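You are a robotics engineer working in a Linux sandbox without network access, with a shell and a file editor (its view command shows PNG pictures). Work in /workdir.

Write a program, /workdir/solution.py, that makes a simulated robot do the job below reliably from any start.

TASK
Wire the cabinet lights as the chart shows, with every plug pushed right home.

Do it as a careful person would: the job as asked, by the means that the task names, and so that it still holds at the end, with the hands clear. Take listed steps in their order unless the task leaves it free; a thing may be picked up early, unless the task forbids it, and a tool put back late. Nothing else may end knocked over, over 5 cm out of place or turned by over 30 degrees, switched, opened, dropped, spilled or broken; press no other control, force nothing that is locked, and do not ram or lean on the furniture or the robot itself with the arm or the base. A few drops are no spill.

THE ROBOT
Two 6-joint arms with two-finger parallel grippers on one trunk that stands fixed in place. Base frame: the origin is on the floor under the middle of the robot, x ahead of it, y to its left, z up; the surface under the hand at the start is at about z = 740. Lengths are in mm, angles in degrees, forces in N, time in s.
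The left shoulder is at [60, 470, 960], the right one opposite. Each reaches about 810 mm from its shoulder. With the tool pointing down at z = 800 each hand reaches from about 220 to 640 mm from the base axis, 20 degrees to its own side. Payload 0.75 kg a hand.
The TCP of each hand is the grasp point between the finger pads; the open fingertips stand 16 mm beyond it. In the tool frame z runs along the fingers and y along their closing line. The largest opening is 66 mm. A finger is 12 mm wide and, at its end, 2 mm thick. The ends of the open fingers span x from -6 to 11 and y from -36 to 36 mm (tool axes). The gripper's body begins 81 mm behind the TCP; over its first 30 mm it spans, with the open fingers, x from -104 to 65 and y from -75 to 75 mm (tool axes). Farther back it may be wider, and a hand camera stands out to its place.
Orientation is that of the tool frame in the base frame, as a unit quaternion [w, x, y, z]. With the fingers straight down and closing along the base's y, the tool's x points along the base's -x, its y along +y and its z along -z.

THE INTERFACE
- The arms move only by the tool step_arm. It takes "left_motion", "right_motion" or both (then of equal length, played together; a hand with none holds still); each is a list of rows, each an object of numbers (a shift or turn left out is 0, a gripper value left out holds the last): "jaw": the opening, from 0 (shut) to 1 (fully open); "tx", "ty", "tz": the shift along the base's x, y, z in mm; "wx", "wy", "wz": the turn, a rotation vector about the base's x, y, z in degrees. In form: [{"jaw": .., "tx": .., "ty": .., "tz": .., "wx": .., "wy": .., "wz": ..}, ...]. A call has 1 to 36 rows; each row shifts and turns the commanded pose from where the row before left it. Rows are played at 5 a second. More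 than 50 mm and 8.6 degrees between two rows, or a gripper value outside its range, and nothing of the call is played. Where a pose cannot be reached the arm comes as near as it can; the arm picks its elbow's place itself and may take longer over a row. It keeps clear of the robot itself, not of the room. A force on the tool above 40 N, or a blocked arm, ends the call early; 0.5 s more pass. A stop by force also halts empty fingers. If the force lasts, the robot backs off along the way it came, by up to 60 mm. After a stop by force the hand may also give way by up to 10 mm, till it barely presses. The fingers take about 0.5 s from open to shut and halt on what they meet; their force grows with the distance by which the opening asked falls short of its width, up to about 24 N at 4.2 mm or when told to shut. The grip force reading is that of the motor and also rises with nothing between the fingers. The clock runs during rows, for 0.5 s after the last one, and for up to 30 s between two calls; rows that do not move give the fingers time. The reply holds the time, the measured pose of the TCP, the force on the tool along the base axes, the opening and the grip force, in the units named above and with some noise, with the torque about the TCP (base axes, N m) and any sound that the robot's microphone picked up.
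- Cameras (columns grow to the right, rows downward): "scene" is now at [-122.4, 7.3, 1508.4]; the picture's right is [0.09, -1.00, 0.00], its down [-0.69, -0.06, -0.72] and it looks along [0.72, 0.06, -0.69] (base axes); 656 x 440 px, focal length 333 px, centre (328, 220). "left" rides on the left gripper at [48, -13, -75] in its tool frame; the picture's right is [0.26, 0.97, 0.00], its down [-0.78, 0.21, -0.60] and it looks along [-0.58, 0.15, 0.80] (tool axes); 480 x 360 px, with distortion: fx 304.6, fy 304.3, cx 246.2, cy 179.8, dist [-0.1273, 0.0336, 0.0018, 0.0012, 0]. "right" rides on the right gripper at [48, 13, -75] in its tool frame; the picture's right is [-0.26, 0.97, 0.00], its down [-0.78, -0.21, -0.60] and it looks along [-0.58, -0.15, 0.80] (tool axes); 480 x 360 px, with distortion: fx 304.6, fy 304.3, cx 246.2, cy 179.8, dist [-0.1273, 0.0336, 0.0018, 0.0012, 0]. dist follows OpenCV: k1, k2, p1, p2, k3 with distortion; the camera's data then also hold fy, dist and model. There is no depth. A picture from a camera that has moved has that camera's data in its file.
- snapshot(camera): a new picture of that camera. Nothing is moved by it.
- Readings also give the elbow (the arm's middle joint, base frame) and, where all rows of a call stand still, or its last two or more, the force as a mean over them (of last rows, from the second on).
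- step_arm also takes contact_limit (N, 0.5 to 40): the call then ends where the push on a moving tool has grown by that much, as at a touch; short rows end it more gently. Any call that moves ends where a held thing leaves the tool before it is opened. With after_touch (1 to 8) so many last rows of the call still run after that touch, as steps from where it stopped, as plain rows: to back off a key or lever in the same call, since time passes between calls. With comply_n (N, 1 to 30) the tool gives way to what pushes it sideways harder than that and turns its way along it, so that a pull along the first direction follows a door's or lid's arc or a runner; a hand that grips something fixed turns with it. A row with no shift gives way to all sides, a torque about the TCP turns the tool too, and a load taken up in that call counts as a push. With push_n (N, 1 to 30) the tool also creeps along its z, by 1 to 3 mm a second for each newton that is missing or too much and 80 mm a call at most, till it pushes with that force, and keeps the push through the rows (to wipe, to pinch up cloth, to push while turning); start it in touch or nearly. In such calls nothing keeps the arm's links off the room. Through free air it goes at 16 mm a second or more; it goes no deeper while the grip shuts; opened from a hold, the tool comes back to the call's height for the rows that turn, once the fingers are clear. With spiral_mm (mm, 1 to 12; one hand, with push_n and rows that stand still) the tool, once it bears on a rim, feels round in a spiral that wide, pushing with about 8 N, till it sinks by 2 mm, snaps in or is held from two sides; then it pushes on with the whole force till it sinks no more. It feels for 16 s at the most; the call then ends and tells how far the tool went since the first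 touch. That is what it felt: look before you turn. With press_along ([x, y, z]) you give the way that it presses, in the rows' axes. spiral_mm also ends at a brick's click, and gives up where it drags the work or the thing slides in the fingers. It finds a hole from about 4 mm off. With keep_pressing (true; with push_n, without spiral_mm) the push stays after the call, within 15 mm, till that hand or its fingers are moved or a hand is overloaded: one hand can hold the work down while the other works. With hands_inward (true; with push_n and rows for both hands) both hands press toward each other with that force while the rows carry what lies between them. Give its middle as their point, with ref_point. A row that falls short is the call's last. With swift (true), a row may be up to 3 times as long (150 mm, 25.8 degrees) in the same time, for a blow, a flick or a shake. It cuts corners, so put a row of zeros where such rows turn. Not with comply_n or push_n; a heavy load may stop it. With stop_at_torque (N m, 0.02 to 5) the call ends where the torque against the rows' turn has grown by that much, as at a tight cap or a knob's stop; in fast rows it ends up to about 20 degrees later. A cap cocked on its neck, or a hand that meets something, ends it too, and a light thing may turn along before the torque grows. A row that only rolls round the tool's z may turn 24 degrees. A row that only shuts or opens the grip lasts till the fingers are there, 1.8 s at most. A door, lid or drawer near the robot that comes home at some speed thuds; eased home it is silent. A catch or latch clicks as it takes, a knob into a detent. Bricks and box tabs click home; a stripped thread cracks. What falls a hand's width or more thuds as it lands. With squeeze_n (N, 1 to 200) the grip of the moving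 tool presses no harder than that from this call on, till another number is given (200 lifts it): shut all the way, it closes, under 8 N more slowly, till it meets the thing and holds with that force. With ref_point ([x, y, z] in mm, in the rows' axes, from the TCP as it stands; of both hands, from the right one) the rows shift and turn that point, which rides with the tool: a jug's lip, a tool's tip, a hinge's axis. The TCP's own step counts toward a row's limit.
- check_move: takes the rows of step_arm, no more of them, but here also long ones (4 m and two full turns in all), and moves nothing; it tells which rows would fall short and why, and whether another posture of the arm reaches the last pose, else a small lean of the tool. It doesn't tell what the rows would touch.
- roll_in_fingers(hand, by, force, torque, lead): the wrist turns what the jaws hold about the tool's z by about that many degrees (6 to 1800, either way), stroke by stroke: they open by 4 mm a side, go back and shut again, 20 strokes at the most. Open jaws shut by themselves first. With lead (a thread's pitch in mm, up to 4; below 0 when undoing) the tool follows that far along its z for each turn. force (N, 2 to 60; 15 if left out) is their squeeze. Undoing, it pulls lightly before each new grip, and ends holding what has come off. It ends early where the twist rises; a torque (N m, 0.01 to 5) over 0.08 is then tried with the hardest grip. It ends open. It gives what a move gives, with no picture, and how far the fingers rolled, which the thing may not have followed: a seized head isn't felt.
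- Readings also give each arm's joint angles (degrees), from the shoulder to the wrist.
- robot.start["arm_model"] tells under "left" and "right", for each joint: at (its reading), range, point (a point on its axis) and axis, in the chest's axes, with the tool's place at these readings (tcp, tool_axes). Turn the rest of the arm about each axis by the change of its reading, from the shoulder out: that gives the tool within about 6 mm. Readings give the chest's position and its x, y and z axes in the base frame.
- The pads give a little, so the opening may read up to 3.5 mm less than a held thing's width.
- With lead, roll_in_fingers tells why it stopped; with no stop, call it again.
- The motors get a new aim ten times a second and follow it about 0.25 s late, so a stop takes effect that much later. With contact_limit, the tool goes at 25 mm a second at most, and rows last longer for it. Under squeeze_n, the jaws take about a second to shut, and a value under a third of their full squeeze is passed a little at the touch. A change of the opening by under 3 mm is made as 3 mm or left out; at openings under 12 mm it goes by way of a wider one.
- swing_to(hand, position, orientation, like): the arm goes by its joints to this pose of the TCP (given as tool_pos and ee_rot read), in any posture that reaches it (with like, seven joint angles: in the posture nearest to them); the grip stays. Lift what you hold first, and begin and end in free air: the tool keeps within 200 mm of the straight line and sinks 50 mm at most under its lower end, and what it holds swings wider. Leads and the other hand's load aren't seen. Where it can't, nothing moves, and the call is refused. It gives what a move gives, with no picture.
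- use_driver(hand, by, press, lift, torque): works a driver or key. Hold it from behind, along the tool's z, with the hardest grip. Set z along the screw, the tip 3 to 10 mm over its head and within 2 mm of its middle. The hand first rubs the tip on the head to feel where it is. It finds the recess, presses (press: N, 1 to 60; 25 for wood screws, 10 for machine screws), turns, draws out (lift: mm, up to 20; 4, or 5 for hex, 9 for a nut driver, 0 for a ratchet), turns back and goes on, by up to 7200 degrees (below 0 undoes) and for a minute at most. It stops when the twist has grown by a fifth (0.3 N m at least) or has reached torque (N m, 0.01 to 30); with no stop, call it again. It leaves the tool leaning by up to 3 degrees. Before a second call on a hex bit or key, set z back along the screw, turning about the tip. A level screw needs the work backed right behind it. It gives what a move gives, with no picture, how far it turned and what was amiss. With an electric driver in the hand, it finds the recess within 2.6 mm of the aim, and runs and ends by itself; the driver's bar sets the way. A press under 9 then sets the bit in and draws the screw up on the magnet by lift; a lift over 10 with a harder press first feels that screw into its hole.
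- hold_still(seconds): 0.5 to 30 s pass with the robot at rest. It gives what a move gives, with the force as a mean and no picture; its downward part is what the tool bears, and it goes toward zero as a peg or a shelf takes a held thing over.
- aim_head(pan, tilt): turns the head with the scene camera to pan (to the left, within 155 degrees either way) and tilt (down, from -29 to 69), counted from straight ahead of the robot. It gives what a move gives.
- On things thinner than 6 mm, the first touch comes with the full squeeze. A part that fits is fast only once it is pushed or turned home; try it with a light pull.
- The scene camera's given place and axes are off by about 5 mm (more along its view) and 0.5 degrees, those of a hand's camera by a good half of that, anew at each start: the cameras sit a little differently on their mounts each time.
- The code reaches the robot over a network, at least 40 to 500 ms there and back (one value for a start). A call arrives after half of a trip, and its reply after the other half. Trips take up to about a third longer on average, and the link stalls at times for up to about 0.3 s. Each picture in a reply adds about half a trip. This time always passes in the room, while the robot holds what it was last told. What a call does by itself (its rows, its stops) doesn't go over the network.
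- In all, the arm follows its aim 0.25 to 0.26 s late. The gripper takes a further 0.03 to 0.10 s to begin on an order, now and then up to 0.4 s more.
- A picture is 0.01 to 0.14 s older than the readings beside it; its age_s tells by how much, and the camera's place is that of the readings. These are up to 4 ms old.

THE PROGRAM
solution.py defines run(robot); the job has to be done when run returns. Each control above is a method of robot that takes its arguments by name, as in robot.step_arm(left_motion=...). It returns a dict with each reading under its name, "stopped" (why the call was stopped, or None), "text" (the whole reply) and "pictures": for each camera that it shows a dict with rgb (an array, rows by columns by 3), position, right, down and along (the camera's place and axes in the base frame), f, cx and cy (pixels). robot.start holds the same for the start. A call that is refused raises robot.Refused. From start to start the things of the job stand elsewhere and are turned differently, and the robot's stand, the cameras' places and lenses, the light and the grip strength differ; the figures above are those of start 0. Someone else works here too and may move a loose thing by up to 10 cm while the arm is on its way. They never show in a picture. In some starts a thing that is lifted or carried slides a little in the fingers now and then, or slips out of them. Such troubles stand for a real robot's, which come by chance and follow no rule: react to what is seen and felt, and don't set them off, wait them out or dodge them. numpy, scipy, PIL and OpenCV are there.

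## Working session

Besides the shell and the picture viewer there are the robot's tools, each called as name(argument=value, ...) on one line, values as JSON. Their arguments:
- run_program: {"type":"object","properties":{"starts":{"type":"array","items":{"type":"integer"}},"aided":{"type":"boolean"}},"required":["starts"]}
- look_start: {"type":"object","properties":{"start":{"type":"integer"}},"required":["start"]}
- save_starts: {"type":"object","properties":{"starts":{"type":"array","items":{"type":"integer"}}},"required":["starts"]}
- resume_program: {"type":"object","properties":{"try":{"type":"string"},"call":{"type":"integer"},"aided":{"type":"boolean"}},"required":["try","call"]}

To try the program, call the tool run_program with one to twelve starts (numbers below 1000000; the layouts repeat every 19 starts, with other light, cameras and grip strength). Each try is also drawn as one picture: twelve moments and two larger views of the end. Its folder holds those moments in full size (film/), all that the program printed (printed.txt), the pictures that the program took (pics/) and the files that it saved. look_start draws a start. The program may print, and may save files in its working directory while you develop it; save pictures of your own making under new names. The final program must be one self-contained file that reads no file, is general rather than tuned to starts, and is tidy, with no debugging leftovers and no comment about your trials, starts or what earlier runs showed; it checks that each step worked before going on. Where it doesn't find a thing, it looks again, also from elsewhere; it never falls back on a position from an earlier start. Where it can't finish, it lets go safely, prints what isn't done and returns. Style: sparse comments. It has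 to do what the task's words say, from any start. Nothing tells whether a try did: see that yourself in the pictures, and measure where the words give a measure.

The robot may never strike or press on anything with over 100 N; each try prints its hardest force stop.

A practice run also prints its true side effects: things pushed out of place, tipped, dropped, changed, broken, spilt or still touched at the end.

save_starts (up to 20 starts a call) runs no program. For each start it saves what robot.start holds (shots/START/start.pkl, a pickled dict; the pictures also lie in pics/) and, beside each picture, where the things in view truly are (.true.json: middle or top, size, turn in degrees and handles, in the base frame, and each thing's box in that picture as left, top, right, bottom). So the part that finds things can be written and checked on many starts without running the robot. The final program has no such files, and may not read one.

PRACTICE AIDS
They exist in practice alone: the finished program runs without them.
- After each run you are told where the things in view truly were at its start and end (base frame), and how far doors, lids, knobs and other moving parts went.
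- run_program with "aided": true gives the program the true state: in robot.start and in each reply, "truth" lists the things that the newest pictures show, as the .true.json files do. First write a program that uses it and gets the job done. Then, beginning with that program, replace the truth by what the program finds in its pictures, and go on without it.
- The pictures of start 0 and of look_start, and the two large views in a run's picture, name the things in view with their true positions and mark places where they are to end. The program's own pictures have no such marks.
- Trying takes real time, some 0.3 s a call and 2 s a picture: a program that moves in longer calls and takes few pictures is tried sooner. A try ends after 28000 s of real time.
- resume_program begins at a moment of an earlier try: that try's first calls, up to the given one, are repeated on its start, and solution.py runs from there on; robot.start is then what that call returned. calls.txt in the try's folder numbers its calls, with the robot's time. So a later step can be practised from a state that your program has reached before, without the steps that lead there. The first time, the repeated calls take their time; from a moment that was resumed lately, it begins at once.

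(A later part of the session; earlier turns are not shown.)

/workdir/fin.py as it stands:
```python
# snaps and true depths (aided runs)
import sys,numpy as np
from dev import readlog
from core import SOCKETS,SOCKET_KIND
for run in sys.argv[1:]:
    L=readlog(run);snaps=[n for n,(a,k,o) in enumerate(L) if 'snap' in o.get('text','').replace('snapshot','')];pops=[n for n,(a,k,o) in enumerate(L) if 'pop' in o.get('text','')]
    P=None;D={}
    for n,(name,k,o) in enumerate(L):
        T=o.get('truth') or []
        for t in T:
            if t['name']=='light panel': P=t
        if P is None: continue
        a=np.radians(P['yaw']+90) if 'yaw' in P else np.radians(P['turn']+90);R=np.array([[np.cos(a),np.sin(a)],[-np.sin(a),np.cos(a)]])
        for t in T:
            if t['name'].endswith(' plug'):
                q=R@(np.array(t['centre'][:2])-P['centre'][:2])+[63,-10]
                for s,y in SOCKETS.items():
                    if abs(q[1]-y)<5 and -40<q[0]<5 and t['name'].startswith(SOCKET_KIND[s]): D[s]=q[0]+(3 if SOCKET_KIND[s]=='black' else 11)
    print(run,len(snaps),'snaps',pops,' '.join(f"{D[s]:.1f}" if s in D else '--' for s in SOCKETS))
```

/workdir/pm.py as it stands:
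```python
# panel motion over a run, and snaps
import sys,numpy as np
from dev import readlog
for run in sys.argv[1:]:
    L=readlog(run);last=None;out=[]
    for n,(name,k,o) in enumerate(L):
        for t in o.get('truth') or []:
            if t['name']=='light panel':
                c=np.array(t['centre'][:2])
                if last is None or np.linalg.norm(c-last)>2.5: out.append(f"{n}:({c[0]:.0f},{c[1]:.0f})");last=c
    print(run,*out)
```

```bash
cd /workdir; cat tr.sh; ./tr.sh 023_start143 715 830 5 170
```

```text
#!/bin/bash
# tr.sh run from to [level]
awk -v a=$2 -v b=$3 '{n=substr($1,2)+0} n>=a && n<=b' /workdir/runs/$1/trace.txt | grep -v "^\[[0-9 ]*\] \{${4:-7}\}" | cut -c1-${5:-210}
[717 1074]    press right 5 [280.6, -133.7, 773.7] [-3.84, -5.63, 5.72]
[718 1076]    press right 20 [283.7, -127.9, 773.4] [-0.48, -7.04, 21.68]
[718 1076] bear_down done
[718 1076] hold_panel done
[728 1090]    !! left stopped in row 3 (left hand): the force on the tool passed its limit at 40 N (the readings are from after the stop); the commanded pose is now the m
[732 1096] NOSNAP 1
[732 1096] look TROUBLE the fingers do not hold the plug
[732 1096] push_home TROUBLE the fingers do not hold the plug
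[732 1096] secure TROUBLE the fingers do not hold the plug
[735 1103] let_go done
[737 1106] depth lamp A 13.748553437737964
[737 1106] depth switch OUT 30.0
[737 1106] depth switch IN 30.0
[739 1108] depth driver OUT 30.0
[739 1108] inspect done
[744 1115] depth splitter IN None
[746 1117] depth splitter IN None
[746 1117] secure done
[748 1120] plugs 0.0 [-13.9 -77.6  11.6] h3 d-8 0.55 79 [];
[748 1120] plugs 24.6
[748 1120] plugs -18.0
[750 1129] plugs 0.0 [-87.7 -17.    0.2] h-38 d19 0.59 49 []; [-15.4 -78.7   6.5] h1 d0 0.55 76 [];
[750 1129] plugs 24.6
[750 1129] plugs -18.0
[752 1139] plugs 0.0
[752 1139] FIND ('black', ['splitter IN'], 'switch OUT') [-87.7 -17.    0.2] h-38 d19 splitter IN
[754 1144]   measure [-87.4 -17.5   6.2] h-40 d0 | err [-74.7   0.1  -6.8] true d0
[758 1148] grasp TROUBLE the plug is not where it was
[758 1148] connect TROUBLE the plug is not where it was
[760 1151] let_go done
[762 1154] plugs 0.0
[762 1154] plugs 24.6
[762 1154] plugs -18.0
[764 1163] plugs 0.0 [-15.3 -78.5   6.5] h0 d-0 0.51 76 []; [-86.6 -18.    6.5] h-40 d0 0.50 49 [];
[764 1163] plugs 24.6
[764 1163] plugs -18.0
[766 1173] plugs 0.0
[766 1173] plugs 24.6
[766 1173] plugs -18.0
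[768 1180] plugs 0.0
[768 1180] plugs 24.6
[768 1180] plugs -18.0
[770 1185] plugs 0.0
[770 1185] plugs 24.6
[770 1185] plugs -18.0
[772 1197] plugs 0.0
[772 1197] plugs 24.6
[772 1197] plugs -18.0
[774 1204] plugs 0.0
[774 1204] plugs 24.6
[774 1204] plugs -18.0
[776 1210] plugs 0.0
[776 1210] FIND ('black', ['splitter IN'], 'switch OUT') [-86.6 -18.    6.5] h-40 d0 splitter IN
[778 1214]   measure [-86.3 -17.7   6.2] h-38 d0 | err [-73.4   0.2  -6.8] true d0
[788 1229]    press left 3 [268.5, 106.0, 787.9] [5.76, -8.01, -2.36]
[789 1234]    press left 4 [293.7, 100.7, 775.2] [-27.99, 15.99, 9.94]
[790 1235] rake TROUBLE the plug had to be drawn into the open
[790 1235] grasp TROUBLE the plug had to be drawn into the open
[790 1235] connect TROUBLE the plug had to be drawn into the open
[791 1240] let_go done
[793 1243] plugs 0.0 [-13.8 -43.9  11.2] h2 d-9 0.85 79 [];
[793 1243] plugs 24.6 [-13.2 -42.7  31.1] h2 d0 0.63 79 [];
[793 1243] plugs -18.0
[795 1253] plugs 0.0 [-15.3 -25.5  13.8] h-4 d1 0.88 68 [];
[795 1253] FIND ('black', ['splitter IN'], 'switch OUT') [-15.3 -25.5  13.8] h-4 d1 splitter IN
[797 1260]   measure [-17.6 -25.5  18.3] h-4 d3 | err [-2.6 -2.2  4.9] true d1
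[800 1263]   measure [-18.  -25.6  19.2] h-4 d0 | err [-3.  -2.3  6.2] true d1
[805 1269] grasp left r-0 12.1 p4 share 0.02 [-0.6 -0.   8.8] [-17.8 -23.4  19.2] h-4 d0 | err [-2.8 -1.1  6.2] true d0
[806 1271]    !! left stopped in row 5 (left hand): the force on the tool passed its limit at 40 N (the readings are from after the stop); the commanded pose is now the m
[806 1271] carry_over TROUBLE the left hand was stopped on its way
[806 1271] connect TROUBLE the left hand was stopped on its way
[809 1274]    !! left heard: pop
[812 1283]    press left 3 [460.5, 90.5, 802.5] [-11.56, 1.97, 0.1]
[814 1286] set_down done
[814 1286] let_go done
[818 1292] follow_panel done
[820 1297] plugs 0.0
[820 1297] plugs 24.6
[820 1297] plugs -18.0
[822 1302] plugs 0.0
[822 1302] plugs 24.6
[822 1302] plugs -18.0
[824 1307] plugs 0.0 [-36.8 -18.3   5.3] h-7 d9 0.79 79 []; [-13.9 -43.9  11. ] h-0 d-7 0.57 79 [];
[824 1307] FIND ('black', ['splitter IN'], 'switch OUT') [-36.8 -18.3   5.3] h-7 d9 splitter IN
[826 1313]   measure [-36.5 -18.4  11. ] h-7 d-0 | err [-0.6  7.4 -1. ] true d-2
[828 1315]   measure [-36.7 -18.3  11.4] h-7 d0 | err [-0.7  7.5 -0.6] true d-2
```

```bash
cd /workdir; ./tr.sh 023_start143 690 750 9 200; cat pv.py
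```

```text
[690 1032]    !! right heard: snap
[690 1032]      shove [10.6 -1.6  3. ] [ -14.9 -310.9   19.7] p8.2
[691 1033]      shove [-0.2 -3.7  6.1] [ -14.8 -310.8   19.8] p8.1
[692 1034]      shove [-6.3 -6.2  2.9] [ -14.8 -310.8   19.9] p8.1
[693 1034]       fit [-0.   0.1 -0.1 -0.   0.  -0. ] 0.61
[693 1034]       fit [-0.   0.  -0.4 -0.   1.3 -0.2] 0.61
[693 1034]       fix right  True [ 0.1 -0.   0.1 -0.   0.1  0.2]
[693 1034]     look True 0.61 held [-0.3  0.1  7.9] tip [  13.7 -310.4   11.2] h1 d2 | err [ 1.7 -0.7 -0.8] true d-1
[693 1034] HOME lamp C roll 0.0
[698 1045]       fix right  True [ 0.5  0.9  1.6 -0.2  0.3  0. ]
[698 1045] depth lamp C 13.306587835087075
[698 1045] depth lamp B 13.867760174294883
[701 1052]       fix left  True [2.3 0.3 3.6 0.1 0.8 0.1]
[701 1052] depth splitter C 14.04940269490611
[701 1052] depth splitter B 13.924492444781603
[701 1052] depth splitter A 13.782656185456222
[701 1052] depth splitter IN None
[703 1054]       fix left  True [-0.  -0.1 -0.7  0.  -0.2 -0. ]
[705 1058]       settle [ 0.6  0.3  0.6 -0.2 -0.  -0.2]
[706 1058]       fix left  True [-2.2 -0.8 -0.7  0.1 -0.3 -0.1]
[706 1058] depth splitter IN 15.0
[709 1062]       settle [ 0.2  0.6 -1.1  0.2 -0.   0. ]
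[710 1063]       settle [-0.2 -0.1  0.6  0.   0.1 -0.1]
[711 1064]    drag [-6.4  9.1  1.6]
[713 1066]       fit [ 3.3 -0.2 -5.8 -0.  -0.   0.1] 0.06
[713 1066]       fit [ 5.3 -0.1 -2.8 -0.  -3.5  0.1] 0.04
[715 1070]       fix right  True [-0.8 -0.2 -0.7  0.1 -0.1 -0.2]
[717 1074]    press right 5 [280.6, -133.7, 773.7] [-3.84, -5.63, 5.72]
[718 1076]    press right 20 [283.7, -127.9, 773.4] [-0.48, -7.04, 21.68]
[718 1076] bear_down done
[718 1076] hold_panel done
[719 1078]      shove [ 1.7  2.8 -1.6] [-30.7 -24.6  22.5] p3.4
[720 1079]      shove [ 3.8  2.8 -3.7] [-30.7 -24.8  22.6] p3.4
[721 1080]      shove [ 4.4  4.5 -5.3] [-30.6 -24.8  22.5] p3.4
[722 1082]      shove [ 5.   3.9 -8.9] [-30.6 -25.   22.6] p3.5
[723 1083]      shove [ 9.   0.7 -9.2] [-30.6 -25.2  22.6] p3.5
[724 1084]      shove [11.3  1.2 -7.2] [-30.5 -25.3  22.5] p3.5
[725 1086]      shove [20.5 -9.1 -3.7] [-30.5 -25.5  22.6] p3.5
[726 1087]      shove [25.1 -4.8 -3.2] [-30.4 -25.8  22.8] p3.5
[727 1089]      shove [24.5  2.4 -3.4] [-30.3 -25.7  22.8] p3.5
[728 1090]    !! left stopped in row 3 (left hand): the force on the tool passed its limit at 40 N (the readings are from after the stop); the commanded pose is now the measured one
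[728 1090]      shove [30.9 -3.4  1.1] [-30.8 -24.7  22.7] p3.5
[729 1092]      shove [-22.4   6.5   0. ] [-43.7 -25.4  22.1] p1.9
[730 1093]      shove [-9.   8.4 -0.3] [-42.5 -25.1  22. ] p2.2
[731 1094]      shove [-5.   5.6  0.8] [-42.5 -25.1  22. ] p2.2
[732 1096]      shove [-8.1 12.7  0.4] [-42.5 -25.   21.9] p2.1
[732 1096] NOSNAP 1
[732 1096] look TROUBLE the fingers do not hold the plug
[732 1096] push_home TROUBLE the fingers do not hold the plug
[732 1096] secure TROUBLE the fingers do not hold the plug
[735 1103] let_go done
[737 1106]       fix left  True [ 2.   1.3  0.3 -0.2  0.1  0. ]
[737 1106] depth lamp A 13.748553437737964
[737 1106] depth switch OUT 30.0
[737 1106] depth switch IN 30.0
[739 1108]       fix left  True [ 0.  -0.1 -0.5  0.2 -0.1  0.1]
[739 1108] depth driver OUT 30.0
[739 1108] inspect done
[741 1112]       fix left  True [-0.3 -0.4  0.8 -0.1  0.2  0. ]
[743 1115]       settle [ 0.9  0.5 -2.1 -0.1  0.1 -0.1]
[744 1115]       fix left  True [-1.4 -0.3 -0.2 -0.  -0.2 -0. ]
[744 1115] depth splitter IN None
[745 1117]       settle [-0.2  1.7 -0.1  0.6  0.3  0.2]
[746 1117]       fix left  True [-0.9 -0.3 -0.1  0.   0.1 -0.2]
[746 1117] depth splitter IN None
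[746 1117] secure done
[748 1120]       fix left  True [ 3.4 -0.1  0.1  0.3  0.6  0.1]
[748 1120] plugs 0.0 [-13.9 -77.6  11.6] h3 d-8 0.55 79 [];
[748 1120] plugs 24.6
[748 1120] plugs -18.0
[750 1129]       fix left  True [-0.8  0.2  1.  -0.1 -0.4  0. ]
[750 1129] plugs 0.0 [-87.7 -17.    0.2] h-38 d19 0.59 49 []; [-15.4 -78.7   6.5] h1 d0 0.55 76 [];
[750 1129] plugs 24.6
[750 1129] plugs -18.0
import sys
from dev import readlog
import numpy as np, cv2
ims=[]
for spec in sys.argv[1:]:
    run,calls=spec.split(':');L=readlog(run)
    for n in map(int,calls.split(',')):
        while L[n][0]!='snapshot': n-=1
        o=L[n][2];p=list(o['pictures'].values())[0]
        im=cv2.resize(p['rgb'],(480,360));cv2.putText(im,f'{run[9:]}:{n}',(5,20),0,0.7,(255,0,0),2);ims.append(im)
while len(ims)%3: ims.append(ims[0]*0)
cv2.imwrite('v/a.png',np.vstack([np.hstack(ims[i:i+3]) for i in range(0,len(ims),3)])[...,::-1])
```

```bash
cd /workdir; python pv.py 023_start143:701,706,713,744,746,748,793,797,805
```

```text
(no output)
```

View /workdir/v/a.png

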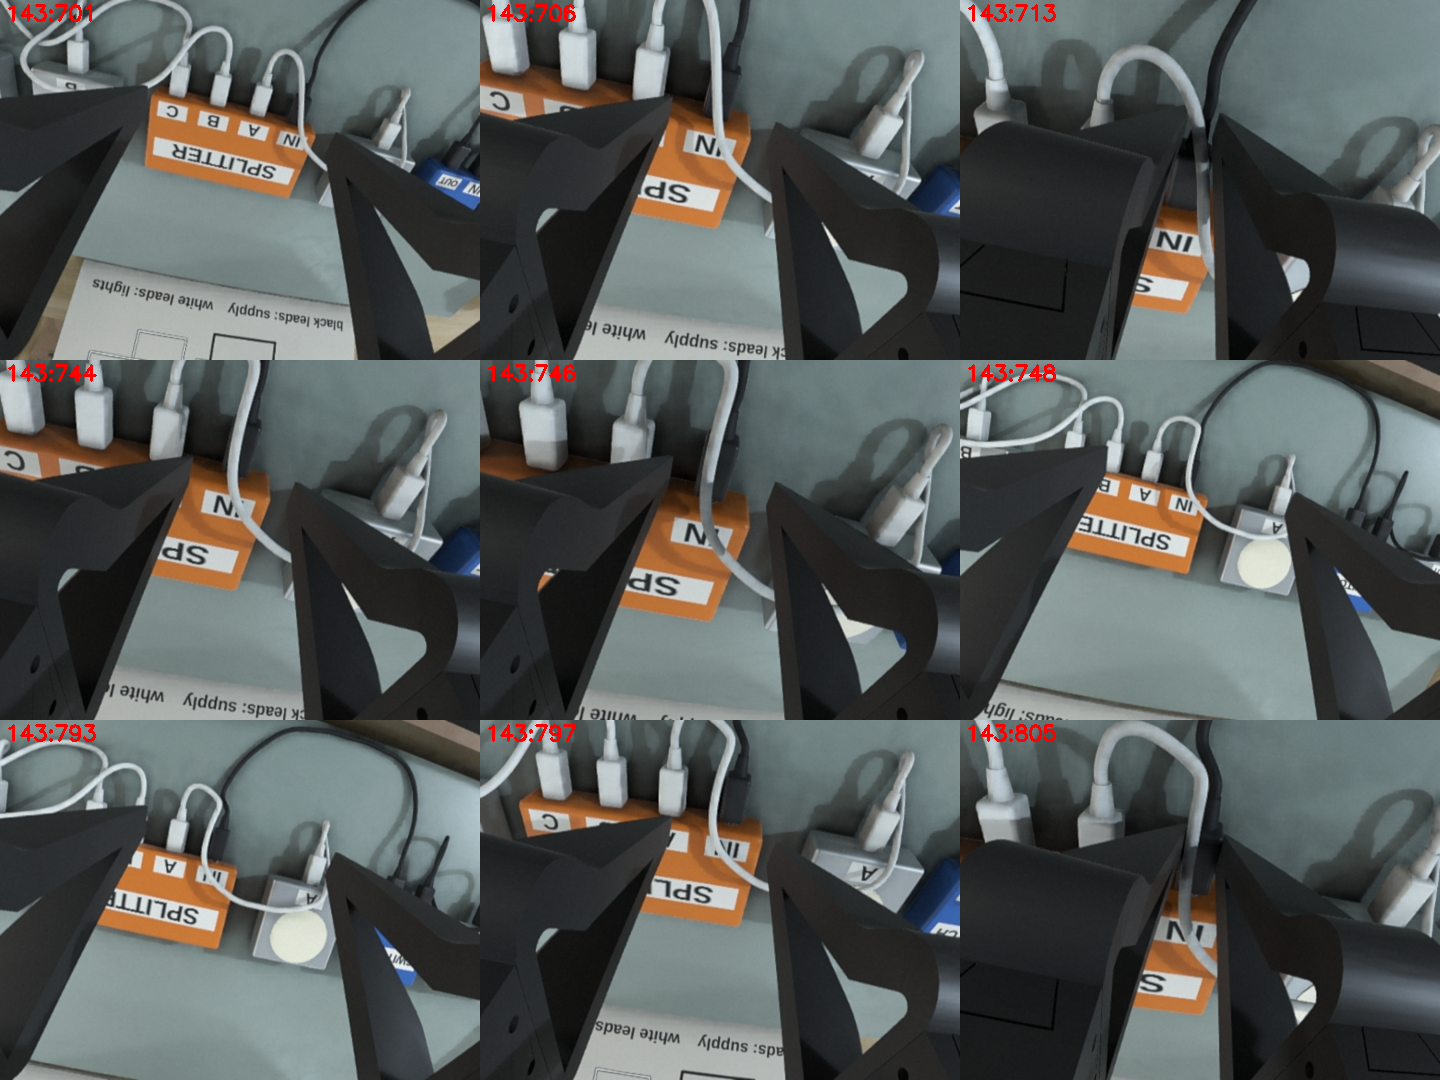

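```bash
cd /workdir; python ev.py 023_start144 023_start150 023_start151 023_start136; python fin.py $(ls runs|grep ^023_); python pm.py $(ls runs|grep ^023_)
```

```text
== 023_start144
 11:1(211,239 h-0)>wIN lp4 HOME
 76:2(-58,173 h-164)>dOUT !86:grasp:fingers do not hold  ; 90:2(144,303 h40)>dOUT lp4 HOME
 151:1(213,95 h-0)>sIN lp6 HOME
 208:2(121,114 h15)>wOUT lp4 HOME
 264:1(211,30 h1)>lA lp21 Lp6 HOME
 328:2(176,-27 h-33)>sA lp22 Lp6 F HOME
 397:1(210,-116 h1)>sB rp8 HOME
 457:2(167,-209 h-32)>lB rp8 HOME
 515:1(210,-260 h0)>sC rp4 HOME
 583:2(122,-242 h-11 d20)>lC rp8 HOME 648:INSP
== 023_start150
 11:1(209,238 h0)>wIN lp5 HOME
 90:2(140,299 h41)>dOUT lp4 HOME
 153:1(210,95 h0)>sIN lp4 HOME
 215:2(80,94 h18 d32)>wOUT !217:grasp:plug is not where it ; 225:2(-22,102 h-161 d-10)>wOUT !227:grasp:plug is not where it ; 235:2(91,102 h10)>wOUT !244:rake:plug had to be drawn !244:grasp:plug had to be drawn ; 253:2(88,104 h13)>wOUT !262:rake:plug had to be drawn !262:grasp:plug had to be drawn ; 271:2(-56,179 h-175 d4)>wOUT !273:grasp:plug is not where it ; 281:2(87,108 h12 d11)>wOUT !292:rake:plug had to be drawn !292:grasp:plug had to be drawn ; 299:2(91,105 h12 d13)>wOUT lp4 HOME
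 367:1(210,-50 h0)>sA lp15 HOME
 426:2(179,33 h37)>lA lp5 HOME
 496:1(213,-116 h2 d30)>sB lp34 Lp8 HOME
 571:2(137,-204 h-19)>lB rp25r6 Lp5 HOME
 645:1(210,-260 h1)>sC rp29 Lp6 HOME12.0
 697:2(119,-263 h-15)>lC rp5 HOME 756:INSP
== 023_start151
 11:1(210,240 h-1)>wIN lp4 HOME
 73:2(134,302 h44)>dOUT lp4 HOME
 136:1(211,95 h-0)>sIN lp4 HOME
 194:2(106,102 h9)>wOUT lp4 HOME
 250:1(211,-51 h1)>sA lp16 HOME
 296:2(175,30 h35)>lA lp4 F 359:jam HOME
 435:1(208,-196 h-1)>lB rp43r6 Lp8 HOME
 504:2(162,-121 h41)>sB lp4r-18 HOME
 564:1(209,-261 h1)>sC rp27 Lp5 HOME12.0
 639:2(142,-273 h-28)>lC rp9 HOME 697:INSP
== 023_start136
 11:1(211,239 h-0)>wIN lp5 HOME
 77:2(83,232 h61)>dOUT !79:grasp:plug is not where it ; 83:2(141,299 h41)>dOUT lp4 HOME
 142:1(212,94 h-0)>sIN lp6 HOME
 198:2(120,108 h10)>wOUT lp4 HOME
 254:1(210,-50 h-0)>sA rp4 HOME
 322:2(166,26 h39)>lA rp8 HOME
 386:1(211,-116 h1)>sB rp5 442:jam HOME
 458:2(143,-162 h-10)>lB rp4 525:jam HOME
 548:1(211,-260 h-0)>sC rp4 HOME
 607:2(131,-278 h-51)>lC rp7 HOME 671:INSP
023_start134 10 snaps [] 0.0 -1.0 0.0 0.0 0.0 -1.0 0.0 0.0 -2.0 -1.0
023_start135 10 snaps [] -1.0 0.0 -1.0 0.0 0.0 0.0 0.0 -1.0 -1.0 0.0
023_start136 10 snaps [] 0.0 -1.0 -1.0 0.0 0.0 0.0 0.0 0.0 0.0 -1.0
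023_start138 10 snaps [] -1.0 -1.0 0.0 -1.0 0.0 0.0 0.0 0.0 0.0 0.0
023_start139 10 snaps [] -2.0 -1.0 -1.0 0.0 -1.0 0.0 0.0 0.0 0.0 1.0
023_start142 10 snaps [] -1.0 0.0 -1.0 -1.0 0.0 -1.0 0.0 0.0 0.0 0.0
023_start143 11 snaps [809] -2.1 -0.5 0.2 -0.2 -0.3 -0.5 0.1 -0.2 -0.3 -1.1
023_start144 10 snaps [] -1.0 -1.0 -1.0 -1.0 0.0 0.0 -1.0 -1.0 -1.0 -1.0
023_start146 10 snaps [] -1.0 0.0 0.0 0.0 -1.0 0.0 0.0 0.0 0.0 0.0
023_start147 10 snaps [] 2.0 0.0 1.0 0.0 0.0 0.0 0.0 -1.0 -1.0 -2.0
023_start150 10 snaps [] 0.0 -1.0 -1.0 -1.0 0.0 -2.0 -4.0 -1.0 -2.0 -2.0
023_start151 10 snaps [] -1.0 0.0 -1.0 0.0 0.0 -1.0 0.0 -1.0 -2.0 -1.0
023_start134 0:(353,10)
023_start135 0:(353,60)
023_start136 0:(353,-40)
023_start138 0:(353,10)
023_start139 0:(443,-27)
023_start142 0:(453,10)
023_start143 0:(403,110) 470:(405,112) 806:(391,120) 811:(506,133)
023_start144 0:(403,10)
023_start146 0:(453,60) 656:(456,61)
023_start147 0:(448,131)
023_start150 0:(453,160) 467:(455,162)
023_start151 0:(453,160) 419:(455,162)
```

```bash
cd /workdir; cat src/d_find.py; cat devhook.py
```

```text
Plug = namedtuple("Plug", "kind pose share cable")
SHADE_RANGE = {"black": (0.5, 1.15), "white": (0.0, 0.7)}

PLUG_TOP = np.array([(x, y, BODY_WIDTH / 2) for x in range(-10, 11) for y in (-3, 0, 3)])


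def ground(x, y):
    """The height of what a plug would lie on."""
    on_panel = (x > PANEL_X[0]) & (x < PANEL_X[1]) & (y > PANEL_Y[0]) & (y < PANEL_Y[1])
    height = np.where(on_panel, 0.0, TABLE_Z)
    for middle, width, _ in BOXES.values():
        height = np.where((x > 0) & (x < BOX_DEPTH) & (abs(y - middle) < width / 2), BOX_HEIGHT, height)
    return height


def panel_colour(view):
    xs = np.r_[np.arange(PANEL_X[0], -20, 3), np.arange(BOX_DEPTH + 20, PANEL_X[1], 3)]
    image, seen = view.flatten(xs, np.arange(*PANEL_Y, 3), 0.0)
    if seen.sum() < 100:
        raise Trouble("the panel is not in view")
    return np.median(image[seen], axis=0)


def lead_coloured(kind, ratio):
    """Whether colours, given as ratios to the panel's, could be those of such a lead."""
    red, green, blue = np.moveaxis(ratio, -1, 0)
    neutral = (red > 0.9 * green) & (red < 1.3 * green) & (blue > 0.85 * green) & (blue < 1.25 * green)
    return neutral & (green < 0.6 if kind == "black" else (red > 0.95) & (red > 1.025 * green))


class Level:
    """A level of the view as a map in mm, on which leads of one colour stand out bright."""

    def __init__(self, view, kind, z):
        self.kind, self.xs, self.ys = kind, np.arange(-220.0, 285), np.arange(-430.0, 430)
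        image, self.seen = view.flatten(self.xs, self.ys, z)
        ratio = np.where(self.seen[..., None], image / panel_colour(view), 1.0).astype(np.float32)
        ratio = cv2.GaussianBlur(ratio, (0, 0), 0.8)
        self.shade = (np.log(ratio + 0.08) @ PLUG_TINT[kind]).astype(np.float32)
        self.coloured = cv2.blur(lead_coloured(kind, ratio).astype(np.float32), (3, 3))

    def at(self, image, points):
        return sample(image, (points - [self.xs[0], self.ys[0]])[..., ::-1])

    def likely_plugs(self):
        """Places and headings where the map looks like a plug's body with its boot, best first."""
        shade, responses = np.clip(self.shade, *SHADE_RANGE[self.kind]), []
        yaws, (u, v) = np.arange(0, 360, 10), np.mgrid[-32:33, -32:33]
        for angle in np.radians(yaws):
            x, y = u * np.cos(angle) + v * np.sin(angle), abs(v * np.cos(angle) - u * np.sin(angle))
            inside = (abs(x) < 13) & (y < 6.5) | (x < 0) & (x > -27) & (y < 3.5)
            around = (abs(x) < 24) & (y < 15) & ((y > 9) | (x > 16))
            responses.append(cv2.filter2D(shade, -1, inside / inside.sum() - around / around.sum()))
        best = np.max(responses, axis=0) * cv2.blur(self.coloured, (9, 9))
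        rows, columns = np.nonzero((best == cv2.dilate(best, np.ones((15, 15)))) & (best > 0.08))
        turns = yaws[np.array(responses)[:, rows, columns].argmax(0)]
        return np.column_stack([self.xs[rows], self.ys[columns], turns])[np.argsort(-best[rows, columns])]

    def ridge(self, points, angles):
        along = np.stack([np.cos(angles), np.sin(angles)], -1)
        across = along[..., ::-1] * [-1, 1]
        middle, left, right = (sum(self.at(self.shade, points + side * across + step * along) for step in (-2, 0, 2)) / 3
                               for side in (0, 5, -5))
        contrast = np.clip(np.minimum(middle - left, middle - right) / 0.3, 0, 1)
        return contrast * (0.3 + 0.7 * self.at(self.coloured, points))

    def follow(self, plug):
        """The likeliest course of the plug's cable, in steps of 4 mm, up to where it is lost."""
        points = carry(plug, [(-BODY_LENGTH / 2 - BOOT_LENGTH + 2, side, 0) for side in range(-3, 4)])[:, :2]
        angles, scores = np.full(len(points), np.radians(heading(plug) + 180)), np.zeros(len(points))
        paths, bends = points[:, None], np.linspace(-0.3, 0.3, 7)
        best, best_score = paths[0, :0], 0.0
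        for _ in range(int(CABLE_LENGTH / 4) + 3):
            angles = (angles[:, None] + bends).ravel()
            parents = np.repeat(np.arange(len(points)), len(bends))
            points = points[parents] + 4 * np.column_stack([np.cos(angles), np.sin(angles)])
            scores = (scores[:, None] - 3 * bends ** 2).ravel() + self.ridge(points, angles) - 0.25
            order = np.argsort(-scores)
            cells = np.rint(np.c_[points / 1.5, angles / 0.15])[order]
            keep = order[np.sort(np.unique(cells, axis=0, return_index=True)[1])[:150]]
            paths = np.concatenate([paths[parents[keep]], points[keep, None]], 1)
            points, angles, scores = points[keep], angles[keep], scores[keep]
            if scores[0] > best_score:
                best, best_score = paths[0], scores[0]
            if scores[0] < best_score - 3:
                break
        return best


def behind_box(view, points):
    ray = points[:, None] + unit(view.camera[:3, 3] - points)[:, None] * np.array([-1.0, 4, 10, 20])[:, None]
    return ((ground(ray[..., 0], ray[..., 1]) == BOX_HEIGHT) & (ray[..., 2] < BOX_HEIGHT - 5)).any(1)


def fit_plug(view, kind, guess, doubt, reach, hops=0, roll=0.0):
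    """Fit a plug that may be off the guess by this much along and about its own axes; each hop tries other turns."""
    free, to_camera = np.flatnonzero(doubt), inverse(view.camera)
    spread, rolled = np.array(doubt, float)[free], turn(roll * X)

    def place(values):
        step = np.eye(6)[:, free] @ values
        return to_camera @ guess @ pose(step[:3], turn(step[3:]) @ rolled)

    def outline_at(placed):
        outline = plug_outline(kind, placed)
        return subset(outline, ~behind_box(view, carry(view.camera @ placed, outline.point)))

    def merit(fit):
        return fit.share * min(1.0, fit.support / 25) - 0.015 * ((fit.values / spread) ** 2).sum()

    prior = np.diag(spread ** 2)
    best = fit_outline(view, outline_at, place, prior, reach)
    turns = [size * spread * (free == axis) for axis in (3, 4, 5) if doubt[axis] > 3
             for size in ((-1.5, -0.7, 0.7, 1.5) if axis == 4 else (-1, 1))]
    for _ in range(hops):
        rival = max((fit_outline(view, outline_at, place, prior, reach, best.values + step) for step in turns), key=merit)
        if merit(rival) < merit(best) + 0.01:
            break
        best = rival
    return view.camera @ place(best.values) @ pose(rotation=rolled.T), best.share * min(1.0, best.support / 25)


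def along_ray(view, plug, scale):
    eye = view.camera[:3, 3]
    return pose(eye + scale * (plug[:3, 3] - eye), plug[:3, :3])


def ray_scale(view, plug, z):
    """The factor on the plug's distance from the camera that puts it at height z."""
    return (view.camera[2, 3] - z) / (view.camera[2, 3] - plug[2, 3])


def colour_ratios(view, points):
    pixels = view.project(points)
    return sample(view.rgb, pixels) * view.shows(pixels)[:, None] / panel_colour(view)


def coloured_share(view, kind, plug):
    return lead_coloured(kind, colour_ratios(view, carry(plug, PLUG_TOP))).mean()


def plug_coloured(view, kind, plug):
    """Whether body and boot have the lead's colour all over, and a black plug's pin is bright."""
    top = colour_ratios(view, carry(plug, PLUG_TOP))
    boot = colour_ratios(view, carry(plug, [(x, y, 2) for x in range(-24, -16) for y in (-1, 0, 1)]))
    pin = colour_ratios(view, carry(plug, [(x, 0, 1) for x in range(22, 40)]))
    if kind == "black":
        return min(lead_coloured(kind, top).mean(), lead_coloured(kind, boot).mean(), (pin[:, 1] > 0.65).mean()) > 0.6
    unlettered = np.percentile(top[:, 1], 8) > 0.7 * np.percentile(top[:, 1], 80)
    return unlettered and lead_coloured(kind, top).mean() > 0.7 and np.median(boot[:, 0]) > 0.9


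def sunk(plug):
    """Whether the plug would lie inside a box."""
    x, y, z = carry(plug, [(x, y, 0) for x in (-10, 0, 10) for y in (-3, 3)]).T
    return (z < ground(x, y) - 9).any()


def fit_loose(view, kind, x, y, z, yaw):
    """The plug, flat or tilted, that best fits at about this place and heading."""
    fits = [fit_plug(view, kind, pose((x, y, z), turn((yaw + swing) * Z)), (10, 10, 0, 0, 0, 10), 5)
            for swing in (0, -12, 12)]
    flat, share = max(fits, key=lambda fit: fit[1])
    if 0.35 < share < 0.8:
        tilted = fit_plug(view, kind, flat, (10, 10, 8, 10, 16, 8), 4, hops=2)
        if tilted[1] > share + 0.12:
            return tilted
    return flat, share


def find_plugs(view, kind, level):
    """The plugs of this colour that lie on this level, each with the course of its cable."""
    spots, cables, found = Level(view, kind, level + 8).likely_plugs(), Level(view, kind, level + 4), []
    on_level = np.any([ground(spots[:, 0] + step, spots[:, 1]) == level for step in (-20, 0, 20)], axis=0)
    for x, y, yaw in spots[on_level][:12]:
        for about in (0, 180):
            plug, share = fit_loose(view, kind, x, y, level + BODY_WIDTH / 2, yaw + about)
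            if share > 0.5 and not sunk(plug) and plug_coloured(view, kind, plug):
                flat = along_ray(view, plug, ray_scale(view, plug, level + BODY_WIDTH / 2))
                found.append(Plug(kind, plug, share, cables.follow(flat)))
    return distinct([plug for plug in found if len(plug.cable) >= 3])


def distinct(found):
    """Of plugs found at one place, the one seen best, with the longest cable seen there."""
    plugs = []
    for plug in sorted(found, key=lambda plug: -plug.share - 0.02 * min(len(plug.cable), 10)):
        if all(distance(plug.pose, other.pose) > 24 for other in plugs):
            alike = [other.cable for other in found if distance(plug.pose, other.pose) < 8 and other.pose[:3, 0] @ plug.pose[:3, 0] > 0.9]
            plugs.append(plug._replace(cable=max(alike, key=len)))
    return plugs


def distance(first, second):
    return np.linalg.norm(first[:2, 3] - second[:2, 3])


def dip(plug):
    """How far the pin points below the level."""
    return -np.degrees(np.arcsin(plug[2, 0]))


def joins(plug, other):
    """Whether the plug's cable runs into the other plug's boot."""
    boot = carry(other.pose, (-BODY_LENGTH / 2 - BOOT_LENGTH - 8, 0, 0))[:2]
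    return len(plug.cable) > 50 and np.linalg.norm(plug.cable[50:] - boot, axis=1).min() < 7




import pickle,sys,time
np.set_printoptions(precision=1,suppress=True,linewidth=220)
_T=open('trace.txt','w')
_S={'n':0,'t':0,'truth':None,'all':{}}
def _tr(*a): print(f"[{_S['n']} {_S['t']:.0f}]",*a,file=_T,flush=True)
def _org(t):
    for x in t:
        if x['name']=='light panel': b=x['centre'];_S['org']=np.array([b[0]-63,b[1]+10,758.])
class _Log:
    def __init__(s, r):
        s._r = r; s.start = r.start; s.Refused = r.Refused; s._f = open('log.pkl', 'wb')
        pickle.dump(('start', {}, r.start), s._f)
    def __getattr__(s, name):
        def call(**k):
            o = getattr(s._r, name)(**k);_S['n']+=1;_S['t']=o.get('time_s',_S['t'])
            pickle.dump((name, k, o), s._f); s._f.flush()
            if name=='snapshot' and o.get('truth'): _S['truth']=o['truth'];_org(o['truth'])
            if name=='step_arm':
                x=[l for l in o['text'].split('\n') if not l.startswith(('left_','right_','left joints','right joints','chest','head ','time','stops so'))]
                h='left' if 'left_motion' in k else 'right'
                if 'push_n' in k: _tr('   press',h,k['push_n'],o[h+'_tool_pos'],o.get(h+'_mean force'),*x)
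                elif x: _tr('   !!',h,*x)
            return o
        return call
def _wrap(cls,name,after):
    f=getattr(cls,name)
    def g(s,*a,**k):
        try: r=f(s,*a,**k)
        except Trouble as e: _tr(name,'TROUBLE',e);raise
        after(s,r,*a,**k);return r
    setattr(cls,name,g)
def _p(P): return f'{P[:3,3]} h{heading(P):.0f} d{dip(P):.0f}'
def _true(kind,P):
    T=_S['truth']
    if not T or 'org' not in _S: return ''
    c=carry(P,(PINS[kind][1]/2-5,0,0));L=[(np.array(t['centre'])-_S['org'],t) for t in T if t['name']==kind+' plug']
    if not L: return ''
    q,t=min(L,key=lambda q:np.linalg.norm(q[0]-c))
    return f"| err {c-q} true d{90-t['tilt']}"
_V=open('views.pkl','wb')
def _keep(tag,kind,what,view):
    pickle.dump((_S['n'],tag,kind,what,view.camera,np.packbits(view.clear>0.5)),_V);_V.flush()
_fp=find_plugs
def find_plugs(view,kind,level):
    P=_fp(view,kind,level);_tr('plugs',level,*[f'{_p(p.pose)} {p.share:.2f} {len(p.cable)} {[j for j,q in enumerate(P) if q is not p and joins(p,q)]};' for p in P])
    _keep('find',kind,(level,[tuple(p) for p in P]),view);return P
_fit=fit_plug
def fit_plug(view,kind,guess,doubt,reach,hops=0,roll=0.0):
    r=_fit(view,kind,guess,doubt,reach,hops,roll)
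    who=sys._getframe(1).f_code.co_name
    if who in ('measure','fit'):
        _tr('      fit',offset(guess,r[0]),f'{r[1]:.2f}');_keep(who,kind,(guess,r[0],r[1]),view)
    return r
_me=measure
def measure(view,kind,guess,doubt):
    r=_me(view,kind,guess,doubt);_tr('  measure',_p(r),_true(kind,r));return r
_fx=Arm.fix
def _fix(s,v,wide=False):
    p=s.pose;r=_fx(s,v,wide);_tr('      fix',s.side,'wide'*wide,r,offset(p,s.pose));_keep('fix',s.side,r,v);return r
Arm.fix=_fix
_wrap(Arm,'settle',lambda s,r,g,*a,**k:_tr('      settle',offset(g,s.pose)))
_wrap(Job,'find',lambda s,r,*a:_tr('FIND',a,_p(r[0]),r[1]))
_di=depth_in
def depth_in(v,so,l):
    r=_di(v,so,l);_tr('depth',so,r);_keep('depth',so,r,v);return r
_wrap(Job,'grasp',lambda s,r,arm,kind,*a:_tr('grasp',arm.side,'r%.0f'%np.degrees(np.arcsin(arm.pose[2,1])),arm.opening,'p%.0f'%np.degrees(np.arcsin(s.grip.held[2,0])),'share %.2f'%s.grip.share,s.grip.held[:3,3],_p(s.grip.pose),_true(kind,s.grip.pose)))
_wrap(Grip,'look',lambda s,r,*a,**k:_tr('    look',r,'%.2f'%s.share,'held',s.held[:3,3],'tip',carry(s.pose,pin_tip(s.kind)),f'h{heading(s.pose):.0f} d{dip(s.pose):.0f}',_true(s.kind,s.pose)))
_wrap(Grip,'touches_face',lambda s,r,*a:_tr('  TOUCH scale %.3f'%s.scale,carry(s.pose,pin_tip(s.kind))))
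for _n in ('carry_over','line_up','hold_panel','enter','set_down','regain_sight','let_go','follow_panel','secure','inspect','overlook','start_over','bear_down','rake'):
    _wrap(Job,_n,lambda s,r,*a,_n=_n,**k:_n=='overlook' or _tr(_n,'done'))
_wrap(Job,'push_home',lambda s,r,so,*a:_tr('HOME' if so in s.home else 'NOT HOME',so,'roll',s.grip.roll))
_wrap(Arm,'add_force',lambda s,r,f:_tr('     shove',s.drag-s.force,s.pose[:3,3],'p%.1f'%np.degrees(np.arcsin(s.pose[0,2]))))
_wrap(Arm,'shove',lambda s,r,*a:s.snapped or _tr('NOSNAP',a[0]))
_wrap(Arm,'glide',lambda s,r,f:_tr('   drag',s.drag))
_wrap(Job,'level_plug',lambda s,r,so:_tr('LEVEL','-','p%.0f'%s.grip.pitch,'share %.2f'%s.grip.share,s.grip.held[:3,3],_p(s.grip.pose),_true(s.grip.kind,s.grip.pose)))
_wrap(Job,'connect',lambda s,r,*a:None)
_run=run
def run(robot):
    t=robot.start.get('truth');t0=time.time()
    if t: _org(t)
    _run(_Log(robot))
    _tr('END real',round(time.time()-t0),'cpu',round(time.process_time()))
```

```bash
cd /workdir; ./tr.sh 023_start150 208 312 5 230; python pv.py 023_start150:213,215,217,237,244,255,262,283,301
```

```text
[211 333] plugs 0.0
[211 333] plugs 24.6 [ -6.  156.6  31.1] h92 d0 0.51 37 [];
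[211 333] plugs -18.0
[213 340] plugs 0.0
[213 340] plugs 24.6
[213 340] plugs -18.0
[215 346] plugs 0.0
[215 346] plugs 24.6 [80.1 94.2 32.1] h18 d32 0.94 78 [];
[215 346] FIND ('black', ['switch OUT'], 'splitter IN') [80.1 94.2 32.1] h18 d32 switch OUT
[217 354] grasp TROUBLE the plug is not where it was
[217 354] connect TROUBLE the plug is not where it was
[219 358] let_go done
[221 361] plugs 0.0 [ 89.9 101.8   6.5] h9 d0 0.51 55 [];
[221 361] plugs 24.6
[221 361] plugs -18.0
[223 368] plugs 0.0
[223 368] plugs 24.6
[223 368] plugs -18.0
[225 373] plugs 0.0 [ 91.3 102.3   6.5] h9 d-0 0.74 79 []; [-22.5 101.5   1.1] h-161 d-10 0.53 31 [];
[225 373] FIND ('black', ['switch OUT'], 'splitter IN') [-22.5 101.5   1.1] h-161 d-10 switch OUT
[227 385] grasp TROUBLE the plug is not where it was
[227 385] connect TROUBLE the plug is not where it was
[229 389] let_go done
[231 395] plugs 0.0 [ 91.  102.3   6.5] h9 d-0 0.75 79 [];
[231 395] plugs 24.6
[231 395] plugs -18.0
[233 403] plugs 0.0 [ 91.  102.5   6.5] h10 d-0 0.78 67 [];
[233 403] plugs 24.6
[233 403] plugs -18.0
[235 411] plugs 0.0 [ 91.9 102.2   6.5] h9 d0 0.59 79 [];
[235 411] FIND ('black', ['switch OUT'], 'splitter IN') [ 91.  102.5   6.5] h10 d-0 switch OUT
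[237 416]   measure [ 92.6 102.2   6.2] h9 d0 | err [-0.5 -0.2  0.2] true d0
[242 424]    press left 3 [489.7, 271.4, 787.7] [1.35, -1.22, 7.33]
[243 428]    press left 4 [515.9, 273.0, 775.8] [-10.58, 4.35, 2.4]
[244 429] rake TROUBLE the plug had to be drawn into the open
[244 429] grasp TROUBLE the plug had to be drawn into the open
[244 429] connect TROUBLE the plug had to be drawn into the open
[245 433] let_go done
[247 436] plugs 0.0
[247 436] plugs 24.6
[247 436] plugs -18.0
[249 442] plugs 0.0
[249 442] plugs 24.6
[249 442] plugs -18.0
[251 447] plugs 0.0 [ 87.8 104.1   6.5] h13 d-0 0.68 79 [];
[251 447] plugs 24.6
[251 447] plugs -18.0
[253 454] plugs 0.0 [ 88.1 104.3   6.5] h13 d-0 0.73 67 [];
[253 454] FIND ('black', ['switch OUT'], 'splitter IN') [ 88.1 104.3   6.5] h13 d-0 switch OUT
[255 461]   measure [ 90.  104.4   6.2] h13 d0 | err [-0.3 -0.4  0.2] true d0
[260 469]    press left 3 [485.7, 274.9, 787.7] [-0.35, -0.03, 6.84]
[261 473]    press left 4 [516.0, 276.0, 775.3] [-10.78, 3.98, 2.65]
[262 474] rake TROUBLE the plug had to be drawn into the open
[262 474] grasp TROUBLE the plug had to be drawn into the open
[262 474] connect TROUBLE the plug had to be drawn into the open
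[263 478] let_go done
[265 481] plugs 0.0
[265 481] plugs 24.6
[265 481] plugs -18.0
[267 486] plugs 0.0
[267 486] plugs 24.6
[267 486] plugs -18.0
[269 491] plugs 0.0 [ 88.2 105.9   6.3] h14 d26 0.69 79 [];
[269 491] plugs 24.6
[269 491] plugs -18.0
[271 498] plugs 0.0 [ 87.5 105.8   6.5] h17 d-0 0.66 67 []; [-56.1 179.    1.4] h-175 d4 0.64 33 [];
[271 498] FIND ('black', ['switch OUT'], 'splitter IN') [-56.1 179.    1.4] h-175 d4 switch OUT
[273 510] grasp TROUBLE the plug is not where it was
[273 510] connect TROUBLE the plug is not where it was
[275 514] let_go done
[277 522] plugs 0.0 [-13.1 252.1   6.5] h0 d-0 0.71 8 [];
[277 522] plugs 24.6
[277 522] plugs -18.0
[279 530] plugs 0.0 [ 86.8 107.6   8.7] h12 d11 0.82 26 [];
[279 530] plugs 24.6
[279 530] plugs -18.0
[281 538] plugs 0.0
[281 538] FIND ('black', ['switch OUT'], 'splitter IN') [ 86.8 107.6   8.7] h12 d11 switch OUT
[283 543]   measure [ 88.3 103.   14.6] h13 d-0 | err [-2.  -3.8  8.6] true d0
[290 554]    press left 3 [483.2, 272.7, 790.4] [2.12, -1.26, 3.76]
[291 558]    press left 4 [514.5, 273.2, 774.9] [-11.27, 4.23, 3.08]
[292 560] rake TROUBLE the plug had to be drawn into the open
[292 560] grasp TROUBLE the plug had to be drawn into the open
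[292 560] connect TROUBLE the plug had to be drawn into the open
[293 564] let_go done
[295 566] plugs 0.0 [ 90.9 105.2   7. ] h12 d21 0.59 79 [];
[295 566] plugs 24.6
[295 566] plugs -18.0
[297 573] plugs 0.0
[297 573] plugs 24.6
[297 573] plugs -18.0
[299 578] plugs 0.0 [ 91.1 105.2   4.2] h12 d13 0.78 79 []; [-57.8 178.6   2.3] h-173 d4 0.66 33 [];
[299 578] FIND ('black', ['switch OUT'], 'splitter IN') [ 91.1 105.2   4.2] h12 d13 switch OUT
[301 585]   measure [ 92.3 104.5   6.2] h14 d-0 | err [ 1.  -0.1  0.2] true d0
[306 591]   measure [ 91.2 105.2   6.2] h13 d0 | err [-0.1  0.4  0.2] true d0
[309 596]    press left 3 [482.2, 276.0, 778.5] [-4.97, 2.96, 5.75]
[311 599] grasp left r-0 11.7 p4 share 0.65 [ 0.8  0.  11.2] [ 90.9 106.    5.9] h13 d0 | err [-0.4 -0.7 -1.1] true d0
```

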